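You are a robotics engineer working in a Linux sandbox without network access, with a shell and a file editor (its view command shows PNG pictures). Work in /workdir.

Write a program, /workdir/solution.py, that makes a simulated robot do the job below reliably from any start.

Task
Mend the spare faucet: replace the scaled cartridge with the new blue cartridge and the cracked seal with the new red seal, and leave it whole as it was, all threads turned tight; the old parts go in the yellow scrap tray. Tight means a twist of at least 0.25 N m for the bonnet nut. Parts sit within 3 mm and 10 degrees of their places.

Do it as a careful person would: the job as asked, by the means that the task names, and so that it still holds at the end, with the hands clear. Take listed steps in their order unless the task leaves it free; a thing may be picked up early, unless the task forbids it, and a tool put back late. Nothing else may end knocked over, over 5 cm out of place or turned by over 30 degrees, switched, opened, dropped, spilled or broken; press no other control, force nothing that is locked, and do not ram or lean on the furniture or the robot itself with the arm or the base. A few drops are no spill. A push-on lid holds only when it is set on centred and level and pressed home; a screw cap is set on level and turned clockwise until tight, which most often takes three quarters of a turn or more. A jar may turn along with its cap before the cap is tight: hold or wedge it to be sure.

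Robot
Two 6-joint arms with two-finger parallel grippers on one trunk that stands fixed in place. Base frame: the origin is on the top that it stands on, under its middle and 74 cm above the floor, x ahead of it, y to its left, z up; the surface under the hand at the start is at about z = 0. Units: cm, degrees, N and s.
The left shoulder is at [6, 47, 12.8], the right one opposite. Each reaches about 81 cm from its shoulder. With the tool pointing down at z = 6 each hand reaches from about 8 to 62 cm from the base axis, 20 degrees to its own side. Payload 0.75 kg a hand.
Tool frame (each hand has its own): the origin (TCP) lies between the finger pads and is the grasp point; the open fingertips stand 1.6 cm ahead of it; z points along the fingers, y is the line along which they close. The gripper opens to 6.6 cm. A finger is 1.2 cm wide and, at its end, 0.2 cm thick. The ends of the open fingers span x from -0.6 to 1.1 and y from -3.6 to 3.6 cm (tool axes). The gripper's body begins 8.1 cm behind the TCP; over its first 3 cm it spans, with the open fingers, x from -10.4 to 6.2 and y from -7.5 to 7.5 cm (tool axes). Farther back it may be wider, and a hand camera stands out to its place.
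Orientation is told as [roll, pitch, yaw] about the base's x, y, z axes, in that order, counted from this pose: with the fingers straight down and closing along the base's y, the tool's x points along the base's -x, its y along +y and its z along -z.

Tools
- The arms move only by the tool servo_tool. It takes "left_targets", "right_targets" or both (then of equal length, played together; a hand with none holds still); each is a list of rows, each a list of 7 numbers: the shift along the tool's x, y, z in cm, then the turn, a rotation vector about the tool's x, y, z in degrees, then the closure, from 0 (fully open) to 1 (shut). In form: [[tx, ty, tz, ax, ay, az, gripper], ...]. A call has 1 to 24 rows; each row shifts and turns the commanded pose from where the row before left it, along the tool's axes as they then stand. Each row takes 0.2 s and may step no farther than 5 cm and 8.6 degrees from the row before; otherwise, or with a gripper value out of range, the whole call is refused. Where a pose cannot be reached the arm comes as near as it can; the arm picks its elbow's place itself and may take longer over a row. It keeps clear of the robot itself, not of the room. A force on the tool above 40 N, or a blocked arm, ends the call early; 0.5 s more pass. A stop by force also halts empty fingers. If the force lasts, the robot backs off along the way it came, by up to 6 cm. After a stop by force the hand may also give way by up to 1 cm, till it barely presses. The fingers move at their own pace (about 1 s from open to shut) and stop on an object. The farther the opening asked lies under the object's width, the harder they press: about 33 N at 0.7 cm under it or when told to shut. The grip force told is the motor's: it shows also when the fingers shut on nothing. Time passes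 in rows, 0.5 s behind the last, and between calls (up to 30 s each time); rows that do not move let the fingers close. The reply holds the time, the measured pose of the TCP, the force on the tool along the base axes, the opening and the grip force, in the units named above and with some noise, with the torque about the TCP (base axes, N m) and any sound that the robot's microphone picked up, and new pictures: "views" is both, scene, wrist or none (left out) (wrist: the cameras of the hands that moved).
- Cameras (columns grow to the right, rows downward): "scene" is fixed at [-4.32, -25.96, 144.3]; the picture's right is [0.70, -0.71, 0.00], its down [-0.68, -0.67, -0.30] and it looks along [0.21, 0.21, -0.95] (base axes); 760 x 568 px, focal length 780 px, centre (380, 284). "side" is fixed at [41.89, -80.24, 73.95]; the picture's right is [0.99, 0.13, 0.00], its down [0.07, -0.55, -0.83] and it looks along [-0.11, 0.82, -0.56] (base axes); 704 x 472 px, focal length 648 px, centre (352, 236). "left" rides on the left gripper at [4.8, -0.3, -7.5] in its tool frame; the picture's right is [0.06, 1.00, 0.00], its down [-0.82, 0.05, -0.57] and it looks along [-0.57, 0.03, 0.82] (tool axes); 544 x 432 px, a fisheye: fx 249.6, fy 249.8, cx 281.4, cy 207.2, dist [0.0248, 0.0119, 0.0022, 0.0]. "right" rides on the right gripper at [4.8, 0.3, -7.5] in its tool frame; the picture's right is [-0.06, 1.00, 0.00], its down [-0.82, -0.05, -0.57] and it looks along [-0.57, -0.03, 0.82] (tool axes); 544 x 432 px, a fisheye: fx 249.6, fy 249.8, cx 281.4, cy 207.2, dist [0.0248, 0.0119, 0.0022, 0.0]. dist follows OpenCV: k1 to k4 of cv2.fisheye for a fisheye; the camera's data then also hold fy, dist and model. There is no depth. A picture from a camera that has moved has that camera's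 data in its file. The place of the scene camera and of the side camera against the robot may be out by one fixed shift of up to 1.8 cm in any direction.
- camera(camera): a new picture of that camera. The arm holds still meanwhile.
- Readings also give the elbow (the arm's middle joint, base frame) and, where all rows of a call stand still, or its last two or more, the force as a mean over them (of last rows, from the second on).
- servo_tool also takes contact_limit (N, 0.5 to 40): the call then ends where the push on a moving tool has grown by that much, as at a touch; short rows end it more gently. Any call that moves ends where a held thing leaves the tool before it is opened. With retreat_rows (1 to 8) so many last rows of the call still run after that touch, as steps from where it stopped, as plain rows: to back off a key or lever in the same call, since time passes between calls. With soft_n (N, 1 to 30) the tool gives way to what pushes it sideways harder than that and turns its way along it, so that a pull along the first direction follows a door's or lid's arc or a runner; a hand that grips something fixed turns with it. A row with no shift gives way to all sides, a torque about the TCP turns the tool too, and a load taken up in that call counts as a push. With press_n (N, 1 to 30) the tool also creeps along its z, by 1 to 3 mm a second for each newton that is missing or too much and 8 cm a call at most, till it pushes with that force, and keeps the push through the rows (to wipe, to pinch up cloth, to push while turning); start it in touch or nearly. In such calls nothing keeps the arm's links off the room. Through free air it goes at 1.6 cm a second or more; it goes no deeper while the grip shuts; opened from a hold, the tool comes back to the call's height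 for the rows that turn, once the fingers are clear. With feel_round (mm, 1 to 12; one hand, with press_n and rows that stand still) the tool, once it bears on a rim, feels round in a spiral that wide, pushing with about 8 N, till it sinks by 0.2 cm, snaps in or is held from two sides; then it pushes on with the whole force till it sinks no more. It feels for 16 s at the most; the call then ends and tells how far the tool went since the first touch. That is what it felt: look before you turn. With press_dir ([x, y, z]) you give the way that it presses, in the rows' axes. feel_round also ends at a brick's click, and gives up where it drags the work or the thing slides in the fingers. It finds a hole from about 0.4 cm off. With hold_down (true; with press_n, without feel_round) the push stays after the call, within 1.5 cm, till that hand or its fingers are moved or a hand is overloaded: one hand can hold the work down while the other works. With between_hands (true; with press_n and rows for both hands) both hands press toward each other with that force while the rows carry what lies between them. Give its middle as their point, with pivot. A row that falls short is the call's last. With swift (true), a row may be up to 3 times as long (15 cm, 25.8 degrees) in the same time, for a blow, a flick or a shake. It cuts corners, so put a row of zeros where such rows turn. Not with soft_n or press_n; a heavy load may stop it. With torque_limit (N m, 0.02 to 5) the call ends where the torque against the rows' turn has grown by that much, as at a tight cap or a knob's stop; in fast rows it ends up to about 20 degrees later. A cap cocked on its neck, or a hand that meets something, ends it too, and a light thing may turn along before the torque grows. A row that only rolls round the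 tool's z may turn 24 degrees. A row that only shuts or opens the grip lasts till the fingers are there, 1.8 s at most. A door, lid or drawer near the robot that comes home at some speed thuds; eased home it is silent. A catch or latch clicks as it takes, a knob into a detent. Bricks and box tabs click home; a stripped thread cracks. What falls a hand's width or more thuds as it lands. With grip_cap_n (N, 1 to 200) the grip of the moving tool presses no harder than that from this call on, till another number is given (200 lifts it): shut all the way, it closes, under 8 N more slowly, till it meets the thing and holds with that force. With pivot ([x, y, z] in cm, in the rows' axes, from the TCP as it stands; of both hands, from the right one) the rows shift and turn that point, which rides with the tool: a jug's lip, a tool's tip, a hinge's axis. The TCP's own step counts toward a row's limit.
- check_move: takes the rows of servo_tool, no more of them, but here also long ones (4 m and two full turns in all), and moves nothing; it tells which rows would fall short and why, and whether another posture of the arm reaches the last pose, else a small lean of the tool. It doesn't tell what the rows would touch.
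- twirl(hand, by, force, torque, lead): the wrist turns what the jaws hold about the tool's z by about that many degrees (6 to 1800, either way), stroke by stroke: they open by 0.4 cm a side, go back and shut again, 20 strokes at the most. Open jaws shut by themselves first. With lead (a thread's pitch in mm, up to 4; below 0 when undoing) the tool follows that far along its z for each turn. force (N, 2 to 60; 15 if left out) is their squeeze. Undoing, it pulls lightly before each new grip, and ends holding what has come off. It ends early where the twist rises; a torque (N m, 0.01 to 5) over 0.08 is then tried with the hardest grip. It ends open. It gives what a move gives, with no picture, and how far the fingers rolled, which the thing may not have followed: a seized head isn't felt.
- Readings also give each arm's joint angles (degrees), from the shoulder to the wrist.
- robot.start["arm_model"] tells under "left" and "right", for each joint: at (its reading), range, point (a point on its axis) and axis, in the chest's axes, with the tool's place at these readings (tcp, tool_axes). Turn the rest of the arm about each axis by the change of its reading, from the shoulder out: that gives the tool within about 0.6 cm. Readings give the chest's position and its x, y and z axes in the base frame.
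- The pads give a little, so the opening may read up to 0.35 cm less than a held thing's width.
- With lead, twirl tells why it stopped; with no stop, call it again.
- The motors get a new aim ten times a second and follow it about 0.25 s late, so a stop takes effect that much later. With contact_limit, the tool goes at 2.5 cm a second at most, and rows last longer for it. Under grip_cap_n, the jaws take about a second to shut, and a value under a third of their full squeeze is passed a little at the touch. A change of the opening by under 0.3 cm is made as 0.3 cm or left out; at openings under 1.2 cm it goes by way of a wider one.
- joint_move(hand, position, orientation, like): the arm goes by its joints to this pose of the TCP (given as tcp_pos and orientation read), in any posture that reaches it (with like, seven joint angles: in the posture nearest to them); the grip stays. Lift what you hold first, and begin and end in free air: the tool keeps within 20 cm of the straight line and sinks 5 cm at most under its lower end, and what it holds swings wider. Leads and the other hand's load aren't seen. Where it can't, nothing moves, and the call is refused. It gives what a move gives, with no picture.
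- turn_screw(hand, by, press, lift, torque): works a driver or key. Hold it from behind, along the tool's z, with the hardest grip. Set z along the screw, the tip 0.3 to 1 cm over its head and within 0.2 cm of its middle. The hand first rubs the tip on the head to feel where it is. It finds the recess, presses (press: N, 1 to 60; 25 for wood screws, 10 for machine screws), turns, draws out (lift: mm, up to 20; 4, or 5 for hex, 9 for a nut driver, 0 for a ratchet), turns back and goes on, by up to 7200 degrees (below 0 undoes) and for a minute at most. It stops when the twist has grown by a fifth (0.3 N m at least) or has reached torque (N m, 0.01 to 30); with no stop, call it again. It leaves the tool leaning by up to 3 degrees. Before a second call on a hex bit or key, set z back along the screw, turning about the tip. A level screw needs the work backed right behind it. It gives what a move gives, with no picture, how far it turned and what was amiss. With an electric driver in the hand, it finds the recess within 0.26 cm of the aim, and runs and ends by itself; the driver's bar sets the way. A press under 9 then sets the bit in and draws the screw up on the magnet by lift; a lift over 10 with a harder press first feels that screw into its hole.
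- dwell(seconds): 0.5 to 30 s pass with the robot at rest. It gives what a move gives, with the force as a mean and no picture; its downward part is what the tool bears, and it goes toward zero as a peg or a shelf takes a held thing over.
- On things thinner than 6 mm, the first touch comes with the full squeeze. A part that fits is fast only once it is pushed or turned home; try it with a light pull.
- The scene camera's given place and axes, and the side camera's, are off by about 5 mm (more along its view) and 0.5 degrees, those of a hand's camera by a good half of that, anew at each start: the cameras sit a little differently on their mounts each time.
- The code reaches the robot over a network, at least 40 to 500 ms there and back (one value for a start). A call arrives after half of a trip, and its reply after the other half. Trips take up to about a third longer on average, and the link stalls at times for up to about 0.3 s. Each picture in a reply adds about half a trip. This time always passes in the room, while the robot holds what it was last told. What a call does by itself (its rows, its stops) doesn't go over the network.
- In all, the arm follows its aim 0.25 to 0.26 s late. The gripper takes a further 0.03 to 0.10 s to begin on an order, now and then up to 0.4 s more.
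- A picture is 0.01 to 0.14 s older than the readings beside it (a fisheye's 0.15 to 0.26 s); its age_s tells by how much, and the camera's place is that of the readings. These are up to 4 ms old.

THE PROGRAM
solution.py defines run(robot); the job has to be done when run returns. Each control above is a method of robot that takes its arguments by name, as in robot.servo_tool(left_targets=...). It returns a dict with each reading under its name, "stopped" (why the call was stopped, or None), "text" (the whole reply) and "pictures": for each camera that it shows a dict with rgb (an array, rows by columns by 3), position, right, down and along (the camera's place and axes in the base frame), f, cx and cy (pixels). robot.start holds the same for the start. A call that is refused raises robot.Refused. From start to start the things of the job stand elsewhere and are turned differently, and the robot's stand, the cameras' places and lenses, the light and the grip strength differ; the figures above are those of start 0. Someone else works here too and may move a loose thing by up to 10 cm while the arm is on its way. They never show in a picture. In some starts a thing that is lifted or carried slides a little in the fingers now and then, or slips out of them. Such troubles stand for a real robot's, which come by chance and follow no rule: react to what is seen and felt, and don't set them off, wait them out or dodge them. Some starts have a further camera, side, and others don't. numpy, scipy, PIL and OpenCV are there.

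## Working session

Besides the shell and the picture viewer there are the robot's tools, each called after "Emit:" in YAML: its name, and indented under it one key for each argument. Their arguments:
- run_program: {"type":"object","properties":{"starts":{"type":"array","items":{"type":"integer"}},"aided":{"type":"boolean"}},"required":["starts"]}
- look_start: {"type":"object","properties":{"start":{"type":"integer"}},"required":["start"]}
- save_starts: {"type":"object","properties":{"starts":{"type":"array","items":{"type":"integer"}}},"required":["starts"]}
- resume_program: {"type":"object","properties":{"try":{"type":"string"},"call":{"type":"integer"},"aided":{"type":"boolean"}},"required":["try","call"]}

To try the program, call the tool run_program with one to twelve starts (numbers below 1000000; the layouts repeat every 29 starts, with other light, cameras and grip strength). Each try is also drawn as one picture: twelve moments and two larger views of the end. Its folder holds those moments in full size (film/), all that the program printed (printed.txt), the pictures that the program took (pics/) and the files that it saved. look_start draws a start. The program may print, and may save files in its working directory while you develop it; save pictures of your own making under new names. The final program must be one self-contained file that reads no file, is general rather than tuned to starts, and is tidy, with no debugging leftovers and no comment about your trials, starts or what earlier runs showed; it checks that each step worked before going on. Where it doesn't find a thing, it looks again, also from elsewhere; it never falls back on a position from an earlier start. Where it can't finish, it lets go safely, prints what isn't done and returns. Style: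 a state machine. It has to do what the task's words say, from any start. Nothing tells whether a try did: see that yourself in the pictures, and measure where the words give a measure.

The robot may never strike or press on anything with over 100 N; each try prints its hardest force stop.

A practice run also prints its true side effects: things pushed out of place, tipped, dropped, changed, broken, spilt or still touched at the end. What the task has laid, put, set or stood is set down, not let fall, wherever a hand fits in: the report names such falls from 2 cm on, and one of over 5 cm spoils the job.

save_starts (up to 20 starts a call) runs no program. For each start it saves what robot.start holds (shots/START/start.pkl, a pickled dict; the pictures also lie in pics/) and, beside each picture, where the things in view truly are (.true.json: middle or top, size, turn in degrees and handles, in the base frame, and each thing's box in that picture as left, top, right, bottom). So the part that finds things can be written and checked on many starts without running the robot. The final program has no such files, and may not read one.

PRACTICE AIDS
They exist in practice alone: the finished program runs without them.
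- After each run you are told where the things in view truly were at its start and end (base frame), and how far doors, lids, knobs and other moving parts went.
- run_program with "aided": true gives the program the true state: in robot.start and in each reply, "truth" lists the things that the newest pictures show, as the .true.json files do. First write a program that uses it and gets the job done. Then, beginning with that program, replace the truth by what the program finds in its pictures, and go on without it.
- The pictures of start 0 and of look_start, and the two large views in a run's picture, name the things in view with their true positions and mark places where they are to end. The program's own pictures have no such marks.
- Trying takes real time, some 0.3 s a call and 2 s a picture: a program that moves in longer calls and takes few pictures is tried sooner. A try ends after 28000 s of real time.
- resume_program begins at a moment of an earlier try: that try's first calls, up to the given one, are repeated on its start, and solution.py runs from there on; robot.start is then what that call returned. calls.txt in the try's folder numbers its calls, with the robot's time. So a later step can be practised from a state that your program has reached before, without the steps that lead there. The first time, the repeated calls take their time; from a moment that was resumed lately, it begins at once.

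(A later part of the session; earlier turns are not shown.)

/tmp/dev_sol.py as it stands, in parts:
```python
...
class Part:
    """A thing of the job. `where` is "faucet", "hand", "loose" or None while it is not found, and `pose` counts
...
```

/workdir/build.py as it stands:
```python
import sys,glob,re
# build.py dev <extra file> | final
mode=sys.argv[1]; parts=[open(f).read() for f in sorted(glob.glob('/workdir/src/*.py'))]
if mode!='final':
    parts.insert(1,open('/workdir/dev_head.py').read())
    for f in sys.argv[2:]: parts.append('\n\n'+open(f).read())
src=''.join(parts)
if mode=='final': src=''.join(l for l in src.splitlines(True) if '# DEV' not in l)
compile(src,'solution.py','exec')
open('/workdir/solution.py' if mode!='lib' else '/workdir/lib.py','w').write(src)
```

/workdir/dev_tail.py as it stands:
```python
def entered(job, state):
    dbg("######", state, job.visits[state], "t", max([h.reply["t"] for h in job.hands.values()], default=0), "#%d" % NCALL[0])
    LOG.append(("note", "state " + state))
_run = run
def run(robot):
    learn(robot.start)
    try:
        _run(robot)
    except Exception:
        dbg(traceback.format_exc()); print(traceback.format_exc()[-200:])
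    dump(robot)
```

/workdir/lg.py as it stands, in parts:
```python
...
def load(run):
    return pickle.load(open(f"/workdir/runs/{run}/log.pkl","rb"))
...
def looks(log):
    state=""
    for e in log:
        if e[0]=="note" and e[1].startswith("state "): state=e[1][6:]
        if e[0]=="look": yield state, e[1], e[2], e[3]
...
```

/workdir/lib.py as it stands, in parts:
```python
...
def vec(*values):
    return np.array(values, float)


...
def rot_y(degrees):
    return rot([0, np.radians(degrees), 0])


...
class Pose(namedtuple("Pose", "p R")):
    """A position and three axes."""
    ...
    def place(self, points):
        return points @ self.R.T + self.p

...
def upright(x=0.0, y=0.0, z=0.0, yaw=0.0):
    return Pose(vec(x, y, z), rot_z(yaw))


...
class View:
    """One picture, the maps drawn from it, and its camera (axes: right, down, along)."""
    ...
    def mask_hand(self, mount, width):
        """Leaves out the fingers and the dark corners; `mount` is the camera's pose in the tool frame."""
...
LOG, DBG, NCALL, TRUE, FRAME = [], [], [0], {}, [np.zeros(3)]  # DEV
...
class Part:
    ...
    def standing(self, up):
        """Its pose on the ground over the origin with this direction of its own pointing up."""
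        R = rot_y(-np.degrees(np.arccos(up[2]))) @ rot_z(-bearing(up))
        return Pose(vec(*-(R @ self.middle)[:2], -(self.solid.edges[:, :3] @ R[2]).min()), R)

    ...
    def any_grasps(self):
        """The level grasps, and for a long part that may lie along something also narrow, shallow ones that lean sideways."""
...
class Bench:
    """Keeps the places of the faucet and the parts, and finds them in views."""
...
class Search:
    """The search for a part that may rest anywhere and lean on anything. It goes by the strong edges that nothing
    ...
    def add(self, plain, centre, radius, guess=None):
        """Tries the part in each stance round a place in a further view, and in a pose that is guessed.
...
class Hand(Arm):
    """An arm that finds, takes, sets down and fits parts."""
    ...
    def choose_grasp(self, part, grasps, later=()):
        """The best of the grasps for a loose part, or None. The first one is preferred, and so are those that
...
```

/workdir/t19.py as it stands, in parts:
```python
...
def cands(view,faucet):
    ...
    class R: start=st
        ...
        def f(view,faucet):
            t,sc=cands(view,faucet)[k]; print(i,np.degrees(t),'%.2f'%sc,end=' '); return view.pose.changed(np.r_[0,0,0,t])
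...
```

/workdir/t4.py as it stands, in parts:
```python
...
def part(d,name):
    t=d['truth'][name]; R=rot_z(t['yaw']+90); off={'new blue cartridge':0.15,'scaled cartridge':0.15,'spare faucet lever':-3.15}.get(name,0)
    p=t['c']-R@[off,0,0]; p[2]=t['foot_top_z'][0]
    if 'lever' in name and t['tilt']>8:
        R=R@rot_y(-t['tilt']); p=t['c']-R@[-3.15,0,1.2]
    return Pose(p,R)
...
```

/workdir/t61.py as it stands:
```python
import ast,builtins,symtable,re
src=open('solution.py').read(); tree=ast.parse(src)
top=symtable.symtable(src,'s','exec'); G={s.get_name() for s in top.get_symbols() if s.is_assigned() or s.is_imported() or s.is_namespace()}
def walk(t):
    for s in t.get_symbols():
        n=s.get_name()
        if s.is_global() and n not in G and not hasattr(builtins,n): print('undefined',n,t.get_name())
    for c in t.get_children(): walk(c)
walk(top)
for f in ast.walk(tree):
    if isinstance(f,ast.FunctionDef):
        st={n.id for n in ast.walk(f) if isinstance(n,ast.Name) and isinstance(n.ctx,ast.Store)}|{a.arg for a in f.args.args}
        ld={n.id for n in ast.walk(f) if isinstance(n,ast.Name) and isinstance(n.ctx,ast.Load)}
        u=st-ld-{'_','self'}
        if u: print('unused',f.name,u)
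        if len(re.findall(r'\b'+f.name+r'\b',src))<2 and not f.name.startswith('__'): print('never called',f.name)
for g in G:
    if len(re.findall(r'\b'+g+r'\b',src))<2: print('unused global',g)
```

```bash
cd /workdir && ls -d runs/02[0-3]*/log.pkl | tr '\n' ' '; grep -n "def truth_part" -A22 dev_head.py; cat > t65.py <<'EOF'
"""False finds along the tray's walls, old against new."""
import os; os.environ['OMP_NUM_THREADS']='1'
import sys, glob, importlib.util
import numpy as np
from lg import *
import lib
sp=importlib.util.spec_from_file_location('old','/tmp/lib_old.py'); old=importlib.util.module_from_spec(sp); sp.loader.exec_module(old)
lib.dbg=old.dbg=lambda *a:None
def bench(L,info):
    b=L.Bench(); b.faucet=L.Pose(*info["faucet"])
    for p in b.parts:
        w,pose=info["parts"][p.name]; p.where,p.pose=w,(L.Pose(*pose) if pose else None)
    return b
def view(L,pic,info):
    v=L.View(pic); v.mask_hand(L.Pose(*info["mount"]),info["w"]); v.pose=L.Pose(*info["camera"]); v.marks=info["marks"]; return v
def one(run):
    try: st,log=load(run)
    except Exception as e: return []
    out=[]; rng=np.random.RandomState(1); cands=[]
    for s,sd,p,i in looks(log):
        w,tp=i['parts']['tray']
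        if w!='loose' or any(v[0] is None and k not in('new seal','new cartridge') for k,v in i['parts'].items()): continue
        cam=np.array(i['camera'][0]); d=cam-np.array(tp[0])
        if np.hypot(*d[:2])<13 and 10<d[2]<24 and i['parts']['cracked seal'][0]!='hand': cands.append((p,i))
    for k in rng.permutation(len(cands))[:2]:
        p,i=cands[k]
        for name in ('cracked seal','bonnet nut','scaled cartridge'):
            if i['parts'][name][0]!='faucet': continue
            c=lib.Pose(*i['parts']['tray'][1]).place(lib.vec(-5.5,rng.uniform(-4,4),0)); r=[]
            for L in (old,lib):
                b=bench(L,i); part=[q for q in b.parts if q.name==name][0]; part.where=None
                r.append(L.Search(b,part).add(view(L,p,i),c,4).share)
            out.append((name,*r))
    return out
if __name__=='__main__':
    from multiprocessing import Pool
    runs=[f.split('/')[1] for f in sorted(glob.glob('runs/02[0-3]*/log.pkl'))][-26:]
    res=[x for r in Pool(2).imap(one,runs) for x in r]
    for name in ('cracked seal','bonnet nut','scaled cartridge'):
        a=np.array([x[1:] for x in res if x[0]==name])
        if len(a): print(name,len(a),'old',np.sort(a[:,0])[-5:],'new',np.sort(a[:,1])[-5:],'means',a.mean(0))
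EOF
time timeout 400 python3 t65.py
```

```text
runs/020_start324/log.pkl runs/020_start326/log.pkl runs/020_start330/log.pkl runs/020_start334/log.pkl runs/020_start337/log.pkl runs/020_start338/log.pkl runs/020_start340/log.pkl runs/020_start341/log.pkl runs/020_start342/log.pkl runs/020_start344/log.pkl runs/020_start345/log.pkl runs/020_start347/log.pkl runs/021_start324/log.pkl runs/021_start326/log.pkl runs/021_start330/log.pkl runs/021_start334/log.pkl runs/021_start337/log.pkl runs/021_start338/log.pkl runs/021_start340/log.pkl runs/021_start341/log.pkl runs/021_start342/log.pkl runs/021_start344/log.pkl runs/021_start347/log.pkl runs/022_start348/log.pkl runs/022_start349/log.pkl runs/022_start354/log.pkl runs/022_start356/log.pkl runs/022_start357/log.pkl runs/022_start362/log.pkl runs/022_start364/log.pkl runs/022_start366/log.pkl runs/022_start372/log.pkl runs/022_start375/log.pkl runs/023_start324/log.pkl runs/023_start326/log.pkl runs/023_start330/log.pkl runs/023_start334/log.pkl runs/023_start337/log.pkl runs/023_start338/log.pkl runs/023_start340/log.pkl runs/023_start341/log.pkl runs/023_start342/log.pkl runs/023_start344/log.pkl runs/023_start345/log.pkl 16:def truth_part(part):  # DEV
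17-    key = {"new cartridge": "blue cart", "new seal": "red seal"}.get(part.name, part.name)  # DEV
18-    for n, t in TRUE.items():  # DEV
19-        if key in n:  # DEV
20-            p = t["c"] - rot_z(t["yaw"] + 90) @ [0.15 * ("cart" in n) - 3.15 * ("lever" in n), 0, 0]; p[2] = t["foot_top_z"][0]  # DEV
21-            return "T%s %s %d/%d" % ("" if t["new"] else "(old)", p, wrap(t["yaw"] + 90), t["tilt"])  # DEV
22-    return ""  # DEV
23-def logged(arm, rows, options):  # DEV
24-    r = arm.reply; NCALL[0] += 1  # DEV
25-    if r.get("pictures"): learn(r)  # DEV
26-    LOG.append(("call", arm.side, rows, options, {k: v for k, v in r.items() if k != "pictures"}, tuple(arm.pose())))  # DEV
27-    text = [l[:170] for l in r["text"].split("\n") if ("out of reach" in l or not l.startswith(("left_", "right_", "chest", "t:", "stops so far", "left joints", "right joints")))]  # DEV
28-    if text: dbg("   TEXT #%d" % NCALL[0], text)  # DEV
29-def logged_picture(arm, r):  # DEV
30-    NCALL[0] += 1; learn(r); return r  # DEV
31-def logged_look(arm, view, picture):  # DEV
32-    b = arm.bench  # DEV
33-    LOG.append(("look", arm.side, picture, dict(n=NCALL[0], t=arm.reply["t"], w=arm.width, camera=tuple(view.pose), mount=tuple(arm.mount), faucet=tuple(b.faucet), marks=view.marks, truth=copy.deepcopy(TRUE), parts={p.name: (p.where, p.pose and tuple(p.pose)) for p in b.parts})))  # DEV
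34-def note(tag, arm):  # DEV
35-    pose = arm.pose(); r = arm.reply; s = arm.side  # DEV
36-    dbg("==", tag, "t", r["t"], "#%d" % NCALL[0], s[0], pose.p, "h%d l%d" % (pose.yaw, 180 - pose.tilt), "w", arm.width, "F", r[s + "_wrist_force"], r[s + "_ft_torque"][2])  # DEV
37-    LOG.append(("note", tag))  # DEV
38-def dump(robot):  # DEV
cracked seal 2 old [0.   0.04] new [0.   0.07] means [0.02 0.04]
bonnet nut 20 old [0.27 0.28 0.31 0.34 0.59] new [0.31 0.38 0.39 0.39 0.59] means [0.14 0.15]
scaled cartridge 17 old [0.22 0.22 0.23 0.25 0.26] new [0.22 0.22 0.23 0.25 0.26] means [0.2 0.2]
real	0m33.452s
user	1m1.901s
sys	0m2.194s
```

```bash
cd /workdir && cat > t66.py <<'EOF'
"""Is there a grasp for the seal leaning on the tray, with and without the dome beside it?"""
import os, sys, io
os.environ['OMP_NUM_THREADS']='1'; os.environ['SOL']='/workdir/lib.py'
import numpy as np, fake
np.set_printoptions(precision=1,suppress=True)
for i in (397%29,0,3,7):
    L,f=fake.load(i,None); L.DBG[:]=[io.StringIO()]
    b=L.Bench(); hand=L.Hand(f,'left',L.upright(*f.F),b)
    for part,pose in ((b.nut,L.upright(12,9.7,.87)),(b.dome,L.upright(-1.3,24.9,.87)),(b.tray,L.upright(8.1,20.6,.87)),(b.lever,L.upright(-4.3,11.2,1,-90)),(b.old_cartridge,L.upright(9.5,18.1,1.3))):
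        part.where,part.pose='loose',pose
    s=b.old_seal
    for dome in ('loose','faucet'):
        b.dome.where=dome
        if dome=='faucet': b.dome.pose=L.upright(z=9.9)
        res=[]
        for x,yaw,tilt in ((2.2,0,62),(2.3,17,60),(2.15,-11,58),(2.6,0,80)):
            for cramped in range(6):
                s.where,s.pose,s.cramped='loose',L.upright(x,22.8,.87,yaw)@s.standing(L.rot_y(tilt)@L.UP),cramped
                g=hand.choose_grasp(s,s.any_grasps())
                if g is not None: break
            t=None if g is None else s.pose@g
            res.append('none' if g is None else 'c%d w%.1f h%.0f l%.0f %s'%(cramped,g.width,t.yaw,np.degrees(np.arccos(-t.R[2,2])),t.place(s.pad)))
        print(i,dome,res)
EOF
time python3 t66.py
```

```text
20 loose ['none', 'none', 'none', 'none']
20 faucet ['c0 w2.9 h0 l15 [ 2.2 22.8  2.3]', 'c0 w0.5 h-163 l30 [ 1.93 24.01  2.28]', 'c0 w2.9 h-191 l30 [ 2.15 22.8   2.26]', 'c0 w2.9 h0 l30 [ 2.6  22.8   2.39]']
0 loose ['none', 'none', 'none', 'none']
0 faucet ['c0 w2.9 h0 l15 [ 2.2 22.8  2.3]', 'c0 w0.5 h17 l30 [ 1.93 24.01  2.28]', 'c0 w2.9 h-191 l30 [ 2.15 22.8   2.26]', 'c0 w2.9 h0 l30 [ 2.6  22.8   2.39]']
3 loose ['none', 'none', 'none', 'none']
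3 faucet ['c0 w2.9 h0 l15 [ 2.2 22.8  2.3]', 'c0 w0.5 h17 l30 [ 1.93 24.01  2.28]', 'c0 w2.9 h-191 l30 [ 2.15 22.8   2.26]', 'c0 w2.9 h0 l30 [ 2.6  22.8   2.39]']
7 loose ['none', 'none', 'none', 'none']
7 faucet ['c0 w2.9 h0 l15 [ 2.2 22.8  2.3]', 'c0 w0.5 h17 l30 [ 1.93 24.01  2.28]', 'c0 w2.9 h-191 l30 [ 2.15 22.8   2.26]', 'c0 w2.9 h0 l30 [ 2.6  22.8   2.39]']
real	0m1.774s
user	0m1.725s
sys	0m0.039s
```

```bash
cd /workdir && python3 - <<'EOF'
s=open('t65.py').read()
s=s.replace("for name in ('cracked seal','bonnet nut','scaled cartridge'):\n            if i['parts'][name][0]!='faucet': continue","for name in ('cracked seal',)*2:")
s=s.replace("part=[q for q in b.parts if q.name==name][0]; part.where=None","part=L.Part('x',L.SEAL,2.9,.2)")
s=s.replace("[:2]:\n        p,i","[:3]:\n        p,i")
open('t67.py','w').write(s)
EOF
time timeout 200 python3 t67.py; python3 build.py dev dev_tail.py && cp solution.py /tmp/dev_sol.py && python3 t62.py 20:s 3:c && python3 build.py dev dev_tail.py dev_resume2.py
```

```text
cracked seal 140 old [0.26 0.29 0.33 0.34 0.41] new [0.32 0.33 0.34 0.36 0.4 ] means [0.07 0.11]
20:s | seal [-1.   0.5] cart [ 1.  -2.5] | The faucet is mended. | []
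3:c | seal [ 1.  -0.5] cart [-2.7  1.5] | The faucet is mended. | ['load hits tray [ 9.  29.3  3.9]']
real	0m46.800s
user	1m27.943s
sys	0m2.282s
```

Emit:
resume_program:
  try: "024_start397"
  call: 123
  aided: true

```text
start 397: the program ran to its end; ended at 306 s after 66 calls; force stops 0; side effects: none; picture: runs/028_start397/film.png
truly, at the start (base frame, cm): new blue cartridge middle [27.9, -12.2, 4.7], turned -26.0 degrees; new red seal middle [25.5, -24.0, 1.9], turned 90.0 degrees; faucet dome middle [29.5, 0.0, 12.0], turned -90.0 degrees; spare faucet lever middle [26.3, 0.0, 15.8], turned -90.0 degrees; yellow scrap tray inside top [37.5, 20.5, 1.3], turned 90.0 degrees; spare faucet body middle [28.0, 0.0, 6.1], turned -90.0 degrees; yellow scrap tray middle [37.5, 20.5, 2.2], turned -90.0 degrees; faucet parts board middle [31.5, 0.0, 1.2], turned -90.0 degrees; faucet leaflet middle [59.2, 3.9, 13.3], turned -89.0 degrees; dental floss pack middle [35.5, 42.0, 1.2], turned -98.0 degrees
truly, at the end (base frame, cm): new blue cartridge middle [27.9, -12.1, 4.7], turned -26.0 degrees; new red seal middle [25.5, -24.0, 1.9], turned 90.0 degrees; bonnet nut middle [41.5, 9.7, 2.3], turned -136.0 degrees; faucet dome middle [13.5, 21.4, 2.1], turned -127.0 degrees; spare faucet lever middle [25.2, 14.5, 1.7], turned -180.0 degrees; scaled cartridge middle [38.8, 17.9, 5.1], turned -42.0 degrees; cracked seal middle [38.9, 21.5, 2.8], turned 21.0 degrees; yellow scrap tray inside top [37.7, 20.6, 1.3], turned 89.0 degrees; dental floss pack middle [35.5, 42.0, 1.2], turned -98.0 degrees; blue t-shirt middle [28.3, -60.6, 3.2], its own corners (two of the hem, then the upper outer ends) [[20.4, -61.0, 0.1], [27.6, -60.2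, 0.1], [33.3, -70.4, 0.1], [22.8, -52.9, 0.1]], the middle of its top edge [36.7, -62.8, 0.5], 21% lying open; yellow scrap tray middle [37.7, 20.6, 2.2], turned -91.0 degrees
scrap_seal -> scrap_cartridge
scrap_cartridge -> fit_cartridge
dome_away -> None
check -> done
```

```bash
cd /workdir && cp old/final_024.py solution.py
```

```text
(no output)
```

```bash
cd /workdir && md5sum solution.py && awk '/###### check/{f=1} f' runs/028_start397/dbg.txt | grep -E "SEARCH|######|TROUBLE|== |loose|held" | cut -c1-190 | head -50
```

```text
d7fbf2c387d3ab3e2c95b70eae5dd892  solution.py
###### check 1 t 256.8 #39
== find cracked seal t 256.8 #39 l [-15.39  23.02   8.63] h-103 l21 w 6.59 F [-2.0, 0.4, -7.2] 0.12
  SEARCH cracked seal 4 1 0.55 [ 2.18 22.83  2.36] -0/62 1 T [ 2.2 22.8  0.5] 132/62
  SEARCH cracked seal 4 2 0.42 [ 2.09 22.84  1.69] -7/59 True T [ 2.2 22.8  0.5] 132/62
  SEARCH cracked seal 4 3 0.45 [ 2.18 22.76  2.  ] -6/62 True T [ 2.2 22.8  0.5] 132/62
  loose cracked seal 0.47 [ 2.02 22.88  1.95] -3/61 moved [-0.33  0.12  0.04] T [ 2.2 22.8  0.5] 132/62
  loose cracked seal 0.45 [ 1.94 22.96  2.07] -3/61 moved [-0.08  0.09  0.12] T [ 2.2 22.8  0.5] 132/62
== seized cracked seal t 283.8 #52 l [ 1.96 22.84  3.51] h-2 l14 w 2.11 F [-2.9, 2.8, 0.3] -0.05
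  held cracked seal 0.67 [ 1.74 23.01  4.92] tilt 51.8 slid [ 0.1  -0.01  0.03] T [ 2.  22.9  3.4] 130/51
  held cracked seal 0.73 [ 9.66 22.13  9.59] tilt 89.9 slid [-0.02 -0.    0.04] T [ 9.7 22.2  7.7] 109/89
  loose tray 0.73 [ 8.13 20.49  0.65] -2/0 moved [-0.27 -0.25 -0.1 ] T [ 8.2 20.6  0.9] -1/0
== down cracked seal t 297.1 #61 l [ 8.87 22.34  4.  ] h-66 l53 w 1.87 F [5.1, -2.8, -6.4] 0.2
  loose cracked seal 0.60 [ 9.23 21.33  2.7 ] -68/90 moved [ 0.01 -0.14  0.14] T [ 9.4 21.5  0.8] 111/90
  loose scaled cartridge 0.52 [ 9.29 17.8   1.21] 50/0 moved [ 0.23  0.13 -0.06] T [ 9.2  17.79  1.3 ] 48/0
  loose tray 0.66 [ 8.45 20.76  0.73] -1/0 moved [0.32 0.27 0.08] T [ 8.2 20.6  0.9] -1/0
```

View /workdir/runs/028_start397/film.png

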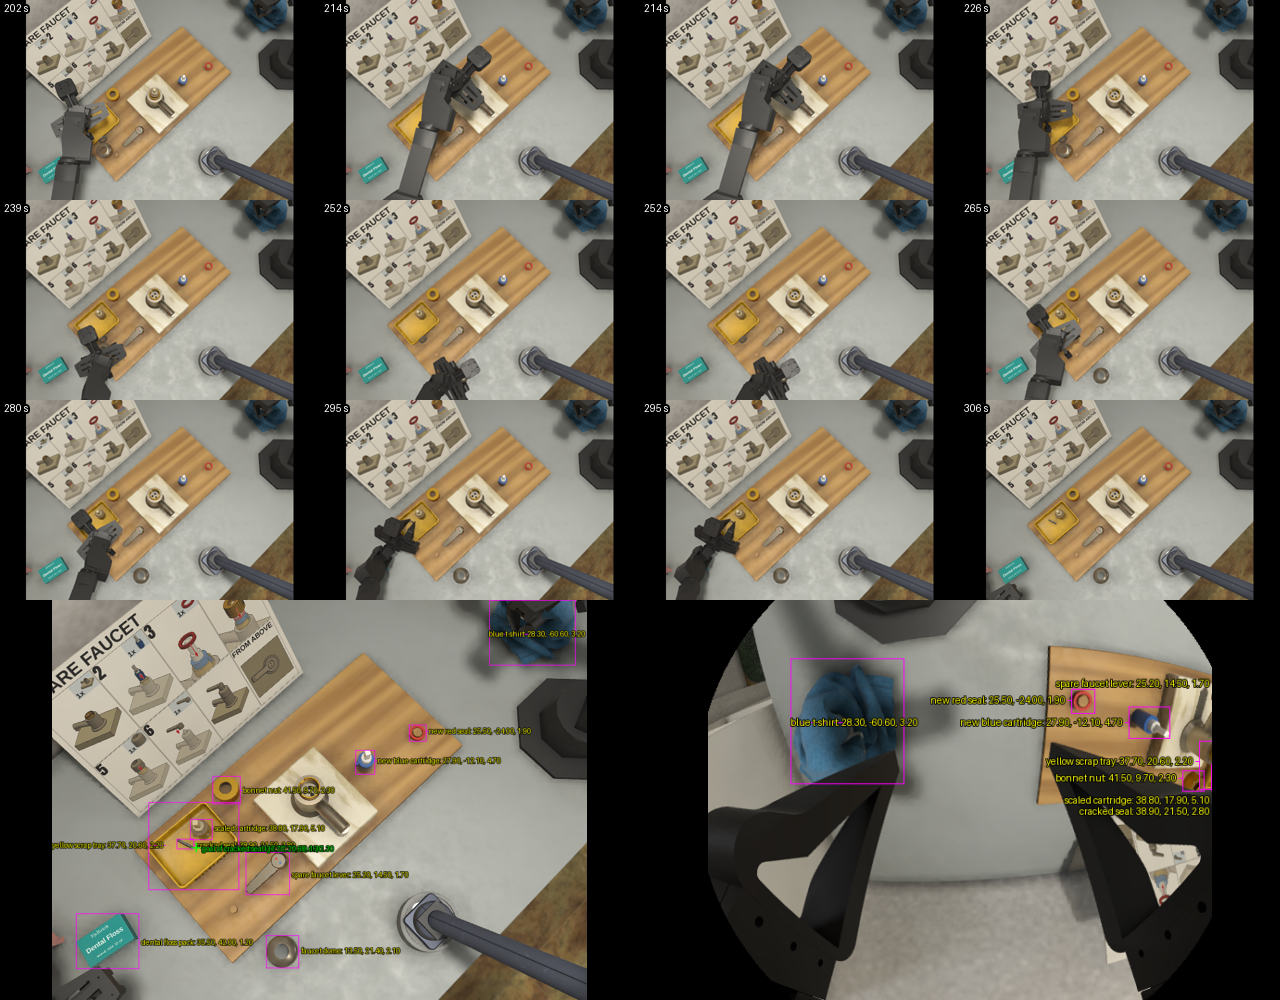

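```bash
cd /workdir && python3 build.py final && cp solution.py old/final_029.py && rm -rf old/src_029 && cp -r src old/src_029 && python3 t61.py; diff old/final_024.py solution.py; grep -nE "DEV|dbg\(|note\(|open\(|pickle|truth" solution.py; md5sum solution.py
```

```text
undefined self top
unused spots {'radius', 'view', 'centre'}
unused grounded {'view'}
1294c1294,1295
<         in_wall = self.bench.in_tray(points, -0.6) & ~self.bench.in_tray(points, -0.1) & (points[:, 2] < 3.0)
---
>         within = self.bench.in_tray(points, -0.2)
>         in_wall = min(within & (points[:, 2] < 3.0), ~within & (points[:, 2] < 3.0), key=np.sum)
1340,1341c1341,1343
<     def add(self, plain, centre, radius):
<         """Tries the part in each stance round a place in a further view. Returns the find that fits all views best."""
---
>     def add(self, plain, centre, radius, guess=None):
>         """Tries the part in each stance round a place in a further view, and in a pose that is guessed.
>         Returns the find that fits all views best."""
1350a1353,1354
>         if guess and not self.views:
>             finds.append(self.weigh([(plain, view)], guess, True))
1474c1478
<         if last and self.confirm(part, last[0]):
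---
>         if last and self.confirm(part, last[0], guess=part.pose):
1485c1489
<             if lead.share > 0.3 and self.confirm(part, lead.pose.place(part.middle)):
---
>             if lead.share > 0.3 and self.confirm(part, lead.pose.place(part.middle), guess=lead.pose):
1490c1494
<     def confirm(self, part, p, kind=Search, views=()):
---
>     def confirm(self, part, p, kind=Search, views=(), guess=None):
1495c1499
<             found = search.add(view, p, 4)
---
>             found = search.add(view, p, 4, guess)
1984a1989,1998
>     def put_off(self, part, state):
>         """Tells whether an old part has been out of the hands' reach or sight for long. It is then left to the check, by when
>         the parts that stand round about are back on the faucet, and till then it is avoided where it was seen."""
>         if not part.beyond or self.visits[state] <= 5:
>             return False
>         part.beyond = None
>         if part.cramped and level_length(part.pose.p - self.bench.faucet.p) > 7:
>             part.where = "loose"
>         return True
> 
1986a2001,2002
>         if self.put_off(part, "scrap_seal"):
>             return "scrap_cartridge"
1994a2011,2012
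>         if self.put_off(part, "scrap_cartridge"):
>             return "fit_cartridge"
b0c3e0814bc4dc891c5b1a4c5a1845fb  solution.py
```

Emit:
run_program:
  starts: [406,407,410,412,414,415,420,422,424,427,429,432]

```text
start 406: the program ran to its end; ended at 542 s after 359 calls; force stops 0; side effects: none; picture: runs/029_start406/film.png
truly, at the start (base frame, cm): new blue cartridge middle [25.0, -24.6, 3.8], turned 138.0 degrees; new red seal middle [30.5, -14.0, 1.9], turned 90.0 degrees; faucet dome middle [34.5, 10.0, 12.0], turned -90.0 degrees; spare faucet lever middle [31.3, 10.0, 15.8], turned -90.0 degrees; yellow scrap tray inside top [42.5, 30.5, 1.3], turned 90.0 degrees; spare faucet body middle [33.0, 10.0, 6.1], turned -90.0 degrees; faucet parts board middle [36.5, 10.0, 1.2], turned -90.0 degrees; yellow scrap tray middle [42.5, 30.5, 2.2], turned -90.0 degrees; faucet leaflet middle [62.7, 10.2, 13.3], turned -86.0 degrees
truly, at the end (base frame, cm): new blue cartridge middle [34.6, 10.0, 12.2], turned -88.0 degrees; new red seal middle [34.5, 10.0, 12.5], turned 91.0 degrees; faucet dome middle [34.5, 10.0, 12.0], turned -89.0 degrees; spare faucet lever middle [31.4, 9.9, 15.8], turned -89.0 degrees; scaled cartridge middle [41.3, 26.7, 5.1], turned -28.0 degrees; cracked seal middle [43.8, 30.3, 1.5], turned -57.0 degrees; yellow scrap tray inside top [42.6, 30.5, 1.3], turned 90.0 degrees; blue t-shirt middle [33.3, -50.6, 3.2], its own corners (two of the hem, then the upper outer ends) [[25.4, -51.0, 0.1], [32.6, -50.2, 0.1], [38.2, -60.4, 0.1], [27.8, -42.9, 0.1]], the middle of its top edge [41.7, -52.9, 0.5], 21% lying open; dental floss pack middle [40.5, 52.0, 1.2], turned -98.0 degrees; yellow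 scrap tray middle [42.6, 30.5, 2.2], turned -90.0 degrees; spare faucet body middle [33.0, 10.0, 6.1], turned -90.0 degrees; faucet parts board middle [36.5, 10.0, 1.2], turned -90.0 degrees
The faucet is mended.

start 407: the program ran to its end; ended at 620 s after 324 calls; force stops 0; side effects: none; picture: runs/029_start407/film.png
truly, at the start (base frame, cm): new blue cartridge middle [37.5, -10.9, 4.7], turned 28.0 degrees; new red seal middle [25.5, -24.0, 1.9], turned 90.0 degrees; faucet dome middle [29.5, 0.0, 12.0], turned -90.0 degrees; spare faucet lever middle [26.3, 0.0, 15.8], turned -90.0 degrees; yellow scrap tray inside top [37.5, 20.5, 1.3], turned 90.0 degrees; spare faucet body middle [28.0, 0.0, 6.1], turned -90.0 degrees; yellow scrap tray middle [37.5, 20.5, 2.2], turned -90.0 degrees; faucet parts board middle [31.5, 0.0, 1.2], turned -90.0 degrees; faucet leaflet middle [58.5, 0.1, 13.3], turned -90.0 degrees; dental floss pack middle [35.5, 42.0, 1.2], turned -98.0 degrees
truly, at the end (base frame, cm): new blue cartridge middle [29.7, 0.0, 12.2], turned -89.0 degrees; new red seal middle [29.6, -0.1, 12.5], turned 88.0 degrees; faucet dome middle [29.6, 0.0, 12.0], turned -87.0 degrees; spare faucet lever middle [26.4, -0.1, 15.8], turned -88.0 degrees; scaled cartridge middle [39.7, 24.1, 5.1], turned -34.0 degrees; cracked seal middle [37.9, 19.9, 1.5], turned -41.0 degrees; yellow scrap tray inside top [37.6, 20.5, 1.3], turned 90.0 degrees; dental floss pack middle [35.5, 42.0, 1.2], turned -98.0 degrees; blue t-shirt middle [28.3, -60.6, 3.2], its own corners (two of the hem, then the upper outer ends) [[20.4, -61.0, 0.1], [27.6, -60.2, 0.1], [33.3, -70.4, 0.1], [22.8, -52.9, 0.1]], the middle of its top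 edge [36.7, -62.8, 0.5], 21% lying open; yellow scrap tray middle [37.6, 20.5, 2.2], turned -90.0 degrees
The faucet is mended.

start 410: the program ran to its end; ended at 575 s after 368 calls; force stops 0; side effects: none; picture: runs/029_start410/film.png
truly, at the start (base frame, cm): new blue cartridge middle [17.6, -18.0, 1.4], turned 84.0 degrees; new red seal middle [30.5, -19.0, 1.9], turned 90.0 degrees; faucet dome middle [34.5, 5.0, 12.0], turned -90.0 degrees; spare faucet lever middle [31.3, 5.0, 15.8], turned -90.0 degrees; yellow scrap tray inside top [42.5, 25.5, 1.3], turned 90.0 degrees; spare faucet body middle [33.0, 5.0, 6.1], turned -90.0 degrees; faucet parts board middle [36.5, 5.0, 1.2], turned -90.0 degrees; yellow scrap tray middle [42.5, 25.5, 2.2], turned -90.0 degrees; faucet leaflet middle [61.3, 5.6, 13.3], turned -90.0 degrees
truly, at the end (base frame, cm): new blue cartridge middle [34.6, 5.1, 12.2], turned -89.0 degrees; faucet dome middle [34.5, 5.2, 12.0], turned -89.0 degrees; spare faucet lever middle [31.4, 5.1, 15.8], turned -89.0 degrees; scaled cartridge middle [40.7, 29.1, 5.1], turned -27.0 degrees; cracked seal middle [43.8, 25.0, 1.5], turned -61.0 degrees; yellow scrap tray inside top [42.5, 25.5, 1.3], turned 90.0 degrees; blue t-shirt middle [33.3, -55.6, 3.2], its own corners (two of the hem, then the upper outer ends) [[25.4, -56.0, 0.1], [32.6, -55.2, 0.1], [38.3, -65.4, 0.1], [27.8, -47.9, 0.1]], the middle of its top edge [41.7, -57.8, 0.5], 21% lying open; dental floss pack middle [40.5, 47.0, 1.2], turned -98.0 degrees; yellow scrap tray middle [42.5, 25.5, 2.2], turned -90.0 degrees; spare faucet body middle [33.0, 5.2, 6.1], turned -90.0 degrees
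The faucet is mended.

start 412: the program ran to its end; ended at 547 s after 345 calls; force stops 0; side effects: none; picture: runs/029_start412/film.png
truly, at the start (base frame, cm): new blue cartridge middle [21.8, -4.6, 4.7], turned -80.0 degrees; new red seal middle [25.5, -14.0, 1.9], turned 90.0 degrees; faucet dome middle [29.5, 10.0, 12.0], turned -90.0 degrees; spare faucet lever middle [26.3, 10.0, 15.8], turned -90.0 degrees; scaled cartridge middle [29.7, 10.0, 12.2], turned -90.0 degrees; yellow scrap tray inside top [37.5, 30.5, 1.3], turned 90.0 degrees; blue t-shirt middle [28.3, -50.6, 3.2], its own corners (two of the hem, then the upper outer ends) [[20.4, -51.0, 0.1], [27.6, -50.2, 0.1], [33.2, -60.4, 0.1], [22.8, -42.9, 0.1]], the middle of its top edge [36.7, -52.9, 0.5], 21% lying open; yellow scrap tray middle [37.5, 30.5, 2.2], turned -90.0 degrees; spare faucet body middle [28.0, 10.0, 6.1], turned -90.0 degrees; faucet parts board middle [31.5, 10.0, 1.2], turned -90.0 degrees; dental floss pack middle [35.5, 52.0, 1.2], turned -98.0 degrees; faucet leaflet middle [58.5, 9.7, 13.3], turned -92.0 degrees
truly, at the end (base frame, cm): new blue cartridge middle [29.7, 10.1, 12.2], turned -90.0 degrees; new red seal middle [29.6, 10.0, 12.5], turned 96.0 degrees; faucet dome middle [29.5, 10.0, 12.0], turned -89.0 degrees; spare faucet lever middle [26.4, 10.0, 15.8], turned -90.0 degrees; scaled cartridge middle [36.5, 26.7, 5.1], turned -32.0 degrees; cracked seal middle [39.1, 30.0, 1.5], turned -56.0 degrees; yellow scrap tray inside top [37.5, 30.5, 1.3], turned 90.0 degrees; blue t-shirt middle [28.3, -50.6, 3.2], its own corners (two of the hem, then the upper outer ends) [[20.4, -51.0, 0.1], [27.6, -50.2, 0.1], [33.2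, -60.4, 0.1], [22.8, -42.9, 0.1]], the middle of its top edge [36.7, -52.9, 0.5], 21% lying open; dental floss pack middle [35.5, 52.0, 1.2], turned -98.0 degrees; yellow scrap tray middle [37.5, 30.5, 2.2], turned -90.0 degrees; spare faucet body middle [28.0, 10.0, 6.1], turned -90.0 degrees; faucet parts board middle [31.5, 10.0, 1.2], turned -90.0 degrees
fit the new seal: the new seal has turned in the fingers
fit the new seal: the new seal has turned in the fingers
The faucet is mended.

start 414: the program ran to its end; ended at 697 s after 391 calls; force stops 0; side effects: none; picture: runs/029_start414/film.png
truly, at the start (base frame, cm): new blue cartridge middle [11.7, -18.7, 1.6], turned -90.0 degrees; new red seal middle [25.5, -24.0, 1.9], turned 90.0 degrees; faucet dome middle [29.5, 0.0, 12.0], turned -90.0 degrees; spare faucet lever middle [26.3, 0.0, 15.8], turned -90.0 degrees; yellow scrap tray inside top [37.5, 20.5, 1.3], turned 90.0 degrees; spare faucet body middle [28.0, 0.0, 6.1], turned -90.0 degrees; faucet parts board middle [31.5, 0.0, 1.2], turned -90.0 degrees; yellow scrap tray middle [37.5, 20.5, 2.2], turned -90.0 degrees; faucet leaflet middle [58.0, 0.8, 13.3], turned -93.0 degrees; dental floss pack middle [35.5, 42.0, 1.2], turned -98.0 degrees
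truly, at the end (base frame, cm): new blue cartridge middle [29.7, -0.1, 12.2], turned -87.0 degrees; new red seal middle [29.6, 0.0, 12.5], turned 90.0 degrees; faucet dome middle [29.6, -0.1, 12.0], turned -88.0 degrees; spare faucet lever middle [26.4, -0.1, 15.8], turned -90.0 degrees; scaled cartridge middle [36.0, 16.6, 5.1], turned -46.0 degrees; cracked seal middle [38.9, 20.8, 1.5], turned -11.0 degrees; yellow scrap tray inside top [37.6, 20.4, 1.3], turned 90.0 degrees; dental floss pack middle [35.5, 42.0, 1.2], turned -98.0 degrees; blue t-shirt middle [28.3, -60.6, 3.2], its own corners (two of the hem, then the upper outer ends) [[20.4, -61.0, 0.1], [27.6, -60.2, 0.1], [33.2, -70.4, 0.1], [22.8, -52.9, 0.1]], the middle of its top edge [36.7, -62.9, 0.5], 21% lying open; yellow scrap tray middle [37.6, 20.4, 2.2], turned -90.0 degrees
put the lever on: the lever does not go onto the faucet
The faucet is mended.

start 415: the program ran to its end; ended at 639 s after 359 calls; force stops 0; side effects: none; picture: runs/029_start415/film.png
truly, at the start (base frame, cm): new blue cartridge middle [20.3, -13.7, 4.7], turned 95.0 degrees; new red seal middle [25.5, -24.0, 1.9], turned 90.0 degrees; faucet dome middle [29.5, 0.0, 12.0], turned -90.0 degrees; spare faucet lever middle [26.3, 0.0, 15.8], turned -90.0 degrees; yellow scrap tray inside top [37.5, 20.5, 1.3], turned 90.0 degrees; spare faucet body middle [28.0, 0.0, 6.1], turned -90.0 degrees; faucet parts board middle [31.5, 0.0, 1.2], turned -90.0 degrees; yellow scrap tray middle [37.5, 20.5, 2.2], turned -90.0 degrees; faucet leaflet middle [57.5, 1.3, 13.3], turned -89.0 degrees
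truly, at the end (base frame, cm): new blue cartridge middle [29.7, 0.1, 12.2], turned -89.0 degrees; new red seal middle [29.6, 0.2, 12.5], turned 89.0 degrees; faucet dome middle [29.6, 0.1, 12.0], turned -87.0 degrees; spare faucet lever middle [26.4, 0.0, 15.8], turned -88.0 degrees; scaled cartridge middle [37.0, 23.2, 5.1], turned -37.0 degrees; cracked seal middle [38.8, 19.1, 1.5], turned -71.0 degrees; yellow scrap tray inside top [37.5, 20.5, 1.3], turned 90.0 degrees; dental floss pack middle [35.5, 42.0, 1.2], turned -98.0 degrees; blue t-shirt middle [28.3, -60.6, 3.2], its own corners (two of the hem, then the upper outer ends) [[20.4, -61.0, 0.1], [27.6, -60.2, 0.1], [33.3, -70.4, 0.1], [22.8, -52.9, 0.1]], the middle of its top edge [36.7, -62.8, 0.5], 21% lying open; yellow scrap tray middle [37.5, 20.5, 2.2], turned -90.0 degrees
The faucet is mended.

start 420: the program ran to its end; ended at 558 s after 323 calls; force stops 0; side effects: none; picture: runs/029_start420/film.png
truly, at the start (base frame, cm): new blue cartridge middle [25.4, -9.3, 4.7], turned -29.0 degrees; new red seal middle [30.5, -19.0, 1.9], turned 90.0 degrees; faucet dome middle [34.5, 5.0, 12.0], turned -90.0 degrees; spare faucet lever middle [31.3, 5.0, 15.8], turned -90.0 degrees; yellow scrap tray inside top [42.5, 25.5, 1.3], turned 90.0 degrees; spare faucet body middle [33.0, 5.0, 6.1], turned -90.0 degrees; yellow scrap tray middle [42.5, 25.5, 2.2], turned -90.0 degrees; faucet parts board middle [36.5, 5.0, 1.2], turned -90.0 degrees; dental floss pack middle [40.5, 47.0, 1.2], turned -98.0 degrees; faucet leaflet middle [63.9, 5.4, 13.3], turned -88.0 degrees
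truly, at the end (base frame, cm): new blue cartridge middle [34.7, 5.1, 12.2], turned -90.0 degrees; new red seal middle [34.5, 5.1, 12.5], turned 92.0 degrees; faucet dome middle [34.6, 5.2, 12.0], turned -95.0 degrees; spare faucet lever middle [31.4, 5.2, 15.8], turned -90.0 degrees; scaled cartridge middle [41.3, 29.1, 5.1], turned -28.0 degrees; cracked seal middle [43.9, 24.9, 1.5], turned -61.0 degrees; yellow scrap tray inside top [42.5, 25.5, 1.3], turned 90.0 degrees; blue t-shirt middle [33.3, -55.6, 3.2], its own corners (two of the hem, then the upper outer ends) [[25.4, -56.0, 0.1], [32.6, -55.2, 0.1], [38.3, -65.4, 0.1], [27.8, -47.9, 0.1]], the middle of its top edge [41.7, -57.8, 0.5], 21% lying open; dental floss pack middle [40.5, 47.0, 1.2], turned -98.0 degrees; yellow scrap tray middle [42.5, 25.5, 2.2], turned -90.0 degrees; spare faucet body middle [33.1, 5.1, 6.1], turned -89.0 degrees
The faucet is mended.

start 422: the program ran to its end; ended at 556 s after 371 calls; force stops 0; side effects: none; picture: runs/029_start422/film.png
truly, at the start (base frame, cm): new blue cartridge middle [15.9, -17.3, 3.8], turned -18.0 degrees; new red seal middle [25.5, -24.0, 1.9], turned 90.0 degrees; faucet dome middle [29.5, 0.0, 12.0], turned -90.0 degrees; spare faucet lever middle [26.3, 0.0, 15.8], turned -90.0 degrees; yellow scrap tray inside top [37.5, 20.5, 1.3], turned 90.0 degrees; spare faucet body middle [28.0, 0.0, 6.1], turned -90.0 degrees; yellow scrap tray middle [37.5, 20.5, 2.2], turned -90.0 degrees; faucet parts board middle [31.5, 0.0, 1.2], turned -90.0 degrees; faucet leaflet middle [58.6, -2.2, 13.3], turned -91.0 degrees; dental floss pack middle [35.5, 42.0, 1.2], turned -98.0 degrees
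truly, at the end (base frame, cm): new blue cartridge middle [29.7, 0.0, 12.2], turned -91.0 degrees; new red seal middle [29.6, 0.0, 12.5], turned 90.0 degrees; faucet dome middle [29.5, 0.0, 12.0], turned -89.0 degrees; spare faucet lever middle [26.4, 0.1, 15.8], turned -91.0 degrees; scaled cartridge middle [35.8, 23.0, 5.1], turned -40.0 degrees; cracked seal middle [38.8, 19.9, 1.5], turned -68.0 degrees; yellow scrap tray inside top [37.5, 20.5, 1.3], turned 90.0 degrees; dental floss pack middle [35.5, 42.0, 1.2], turned -98.0 degrees; blue t-shirt middle [28.3, -60.6, 3.2], its own corners (two of the hem, then the upper outer ends) [[20.4, -61.0, 0.1], [27.6, -60.2, 0.1], [33.3, -70.4, 0.1], [22.8, -52.9, 0.1]], the middle of its top edge [36.7, -62.8, 0.5], 21% lying open; yellow scrap tray middle [37.5, 20.5, 2.2], turned -90.0 degrees
The faucet is mended.

start 424: the program ran to its end; ended at 649 s after 392 calls; force stops 0; side effects: none; picture: runs/029_start424/film.png
truly, at the start (base frame, cm): new blue cartridge middle [17.5, -23.2, 1.6], turned -91.0 degrees; new red seal middle [30.5, -24.0, 1.9], turned 90.0 degrees; faucet dome middle [34.5, 0.0, 12.0], turned -90.0 degrees; spare faucet lever middle [31.3, 0.0, 15.8], turned -90.0 degrees; scaled cartridge middle [34.7, 0.0, 12.2], turned -90.0 degrees; yellow scrap tray inside top [42.5, 20.5, 1.3], turned 90.0 degrees; spare faucet body middle [33.0, 0.0, 6.1], turned -90.0 degrees; faucet parts board middle [36.5, 0.0, 1.2], turned -90.0 degrees; yellow scrap tray middle [42.5, 20.5, 2.2], turned -90.0 degrees; faucet leaflet middle [64.6, -0.8, 13.3], turned -89.0 degrees
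truly, at the end (base frame, cm): new blue cartridge middle [34.6, 0.2, 12.2], turned -90.0 degrees; new red seal middle [34.5, 0.3, 12.5], turned 87.0 degrees; faucet dome middle [34.5, 0.3, 12.0], turned -88.0 degrees; spare faucet lever middle [31.4, 0.3, 15.8], turned -90.0 degrees; scaled cartridge middle [41.1, 24.4, 5.1], turned -33.0 degrees; cracked seal middle [44.0, 19.9, 1.5], turned -66.0 degrees; yellow scrap tray inside top [42.5, 20.5, 1.3], turned 90.0 degrees; blue t-shirt middle [33.3, -60.6, 3.2], its own corners (two of the hem, then the upper outer ends) [[25.4, -61.0, 0.1], [32.6, -60.2, 0.1], [38.3, -70.4, 0.1], [27.8, -52.9, 0.1]], the middle of its top edge [41.7, -62.8, 0.5], 21% lying open; dental floss pack middle [40.5, 42.0, 1.2], turned -98.0 degrees; yellow scrap tray middle [42.5, 20.5, 2.2], turned -90.0 degrees
The faucet is mended.

start 427: the program ran to its end; ended at 664 s after 330 calls; force stops 0; side effects: none; picture: runs/029_start427/film.png
truly, at the start (base frame, cm): new blue cartridge middle [36.8, -41.1, 3.8], turned 76.0 degrees; new red seal middle [30.5, -29.0, 1.9], turned 90.0 degrees; faucet dome middle [34.5, -5.0, 12.0], turned -90.0 degrees; spare faucet lever middle [31.4, -5.0, 15.8], turned -90.0 degrees; yellow scrap tray inside top [42.5, 15.5, 1.3], turned 90.0 degrees; dental floss pack middle [40.5, 37.0, 1.2], turned -98.0 degrees; spare faucet body middle [33.0, -5.0, 6.1], turned -90.0 degrees; faucet parts board middle [36.5, -5.0, 1.2], turned -90.0 degrees; yellow scrap tray middle [42.5, 15.5, 2.2], turned -90.0 degrees
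truly, at the end (base frame, cm): new blue cartridge middle [34.8, -4.8, 12.2], turned -90.0 degrees; new red seal middle [34.6, -4.8, 12.5], turned 89.0 degrees; faucet dome middle [34.6, -4.9, 12.0], turned -88.0 degrees; spare faucet lever middle [31.4, -4.9, 15.8], turned -90.0 degrees; scaled cartridge middle [40.8, 19.6, 5.1], turned -39.0 degrees; cracked seal middle [43.5, 16.2, 1.5], turned -9.0 degrees; yellow scrap tray inside top [42.6, 15.5, 1.3], turned 90.0 degrees; dental floss pack middle [40.5, 37.0, 1.2], turned -98.0 degrees; blue t-shirt middle [33.3, -65.6, 3.2], its own corners (two of the hem, then the upper outer ends) [[25.4, -66.0, 0.1], [32.6, -65.2, 0.1], [38.3, -75.4, 0.1], [27.8, -57.9, 0.1]], the middle of its top edge [41.7, -67.8, 0.5], 21% lying open; yellow scrap tray middle [42.6, 15.5, 2.2], turned -90.0 degrees; spare faucet body middle [33.1, -4.9, 6.1], turned -90.0 degrees
The faucet is mended.

start 429: the program ran to its end; ended at 638 s after 342 calls; force stops 0; side effects: none; picture: runs/029_start429/film.png
truly, at the start (base frame, cm): new blue cartridge middle [23.3, -27.9, 4.7], turned -116.0 degrees; new red seal middle [30.5, -34.0, 1.9], turned 90.0 degrees; faucet dome middle [34.5, -10.0, 12.0], turned -90.0 degrees; spare faucet lever middle [31.3, -10.0, 15.8], turned -90.0 degrees; scaled cartridge middle [34.7, -10.0, 12.2], turned -90.0 degrees; yellow scrap tray inside top [42.5, 10.5, 1.3], turned 90.0 degrees; spare faucet body middle [33.0, -10.0, 6.1], turned -90.0 degrees; faucet parts board middle [36.5, -10.0, 1.2], turned -90.0 degrees; dental floss pack middle [40.5, 32.0, 1.2], turned -98.0 degrees; faucet leaflet middle [64.3, -7.4, 13.3], turned -90.0 degrees
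truly, at the end (base frame, cm): new blue cartridge middle [34.8, -9.9, 12.2], turned -89.0 degrees; new red seal middle [34.6, -9.8, 12.5], turned 117.0 degrees; faucet dome middle [34.6, -9.9, 12.0], turned -89.0 degrees; spare faucet lever middle [31.4, -10.0, 15.8], turned -89.0 degrees; scaled cartridge middle [41.0, 13.6, 5.1], turned -43.0 degrees; cracked seal middle [44.1, 9.7, 1.5], turned -71.0 degrees; yellow scrap tray inside top [42.6, 10.5, 1.3], turned 90.0 degrees; dental floss pack middle [40.5, 32.0, 1.2], turned -98.0 degrees; blue t-shirt middle [33.3, -70.6, 3.2], its own corners (two of the hem, then the upper outer ends) [[25.4, -71.0, 0.1], [32.6, -70.2, 0.1], [38.2, -80.4, 0.1], [27.8, -62.9, 0.1]], the middle of its top edge [41.7, -72.9, 0.5], 21% lying open; spare faucet body middle [33.1, -9.9, 6.1], turned -90.0 degrees; faucet parts board middle [36.5, -10.0, 1.2], turned -90.0 degrees; yellow scrap tray middle [42.6, 10.5, 2.2], turned -90.0 degrees
The faucet is mended.

start 432: the program ran to its end; ended at 551 s after 338 calls; force stops 0; side effects: none; picture: runs/029_start432/film.png
truly, at the start (base frame, cm): new blue cartridge middle [8.5, -22.9, 3.8], turned -62.0 degrees; new red seal middle [25.5, -24.0, 1.9], turned 90.0 degrees; faucet dome middle [29.5, 0.0, 12.0], turned -90.0 degrees; spare faucet lever middle [26.3, 0.0, 15.8], turned -90.0 degrees; yellow scrap tray inside top [37.5, 20.5, 1.3], turned 90.0 degrees; spare faucet body middle [28.0, 0.0, 6.1], turned -90.0 degrees; faucet parts board middle [31.5, 0.0, 1.2], turned -90.0 degrees; yellow scrap tray middle [37.5, 20.5, 2.2], turned -90.0 degrees; faucet leaflet middle [58.6, -0.8, 13.3], turned -88.0 degrees
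truly, at the end (base frame, cm): new blue cartridge middle [29.7, 0.1, 12.2], turned -88.0 degrees; new red seal middle [29.6, 0.1, 12.5], turned 90.0 degrees; faucet dome middle [29.6, 0.1, 12.0], turned -87.0 degrees; spare faucet lever middle [26.4, 0.1, 15.8], turned -89.0 degrees; scaled cartridge middle [36.1, 16.9, 5.1], turned -45.0 degrees; cracked seal middle [38.7, 20.9, 1.5], turned 4.0 degrees; yellow scrap tray inside top [37.5, 20.5, 1.3], turned 90.0 degrees; dental floss pack middle [35.5, 42.0, 1.2], turned -98.0 degrees; blue t-shirt middle [28.3, -60.6, 3.2], its own corners (two of the hem, then the upper outer ends) [[20.4, -61.0, 0.1], [27.6, -60.2, 0.1], [33.3, -70.4, 0.1], [22.8, -52.9, 0.1]], the middle of its top edge [36.7, -62.8, 0.5], 21% lying open; yellow scrap tray middle [37.5, 20.5, 2.2], turned -90.0 degrees
The faucet is mended.
```

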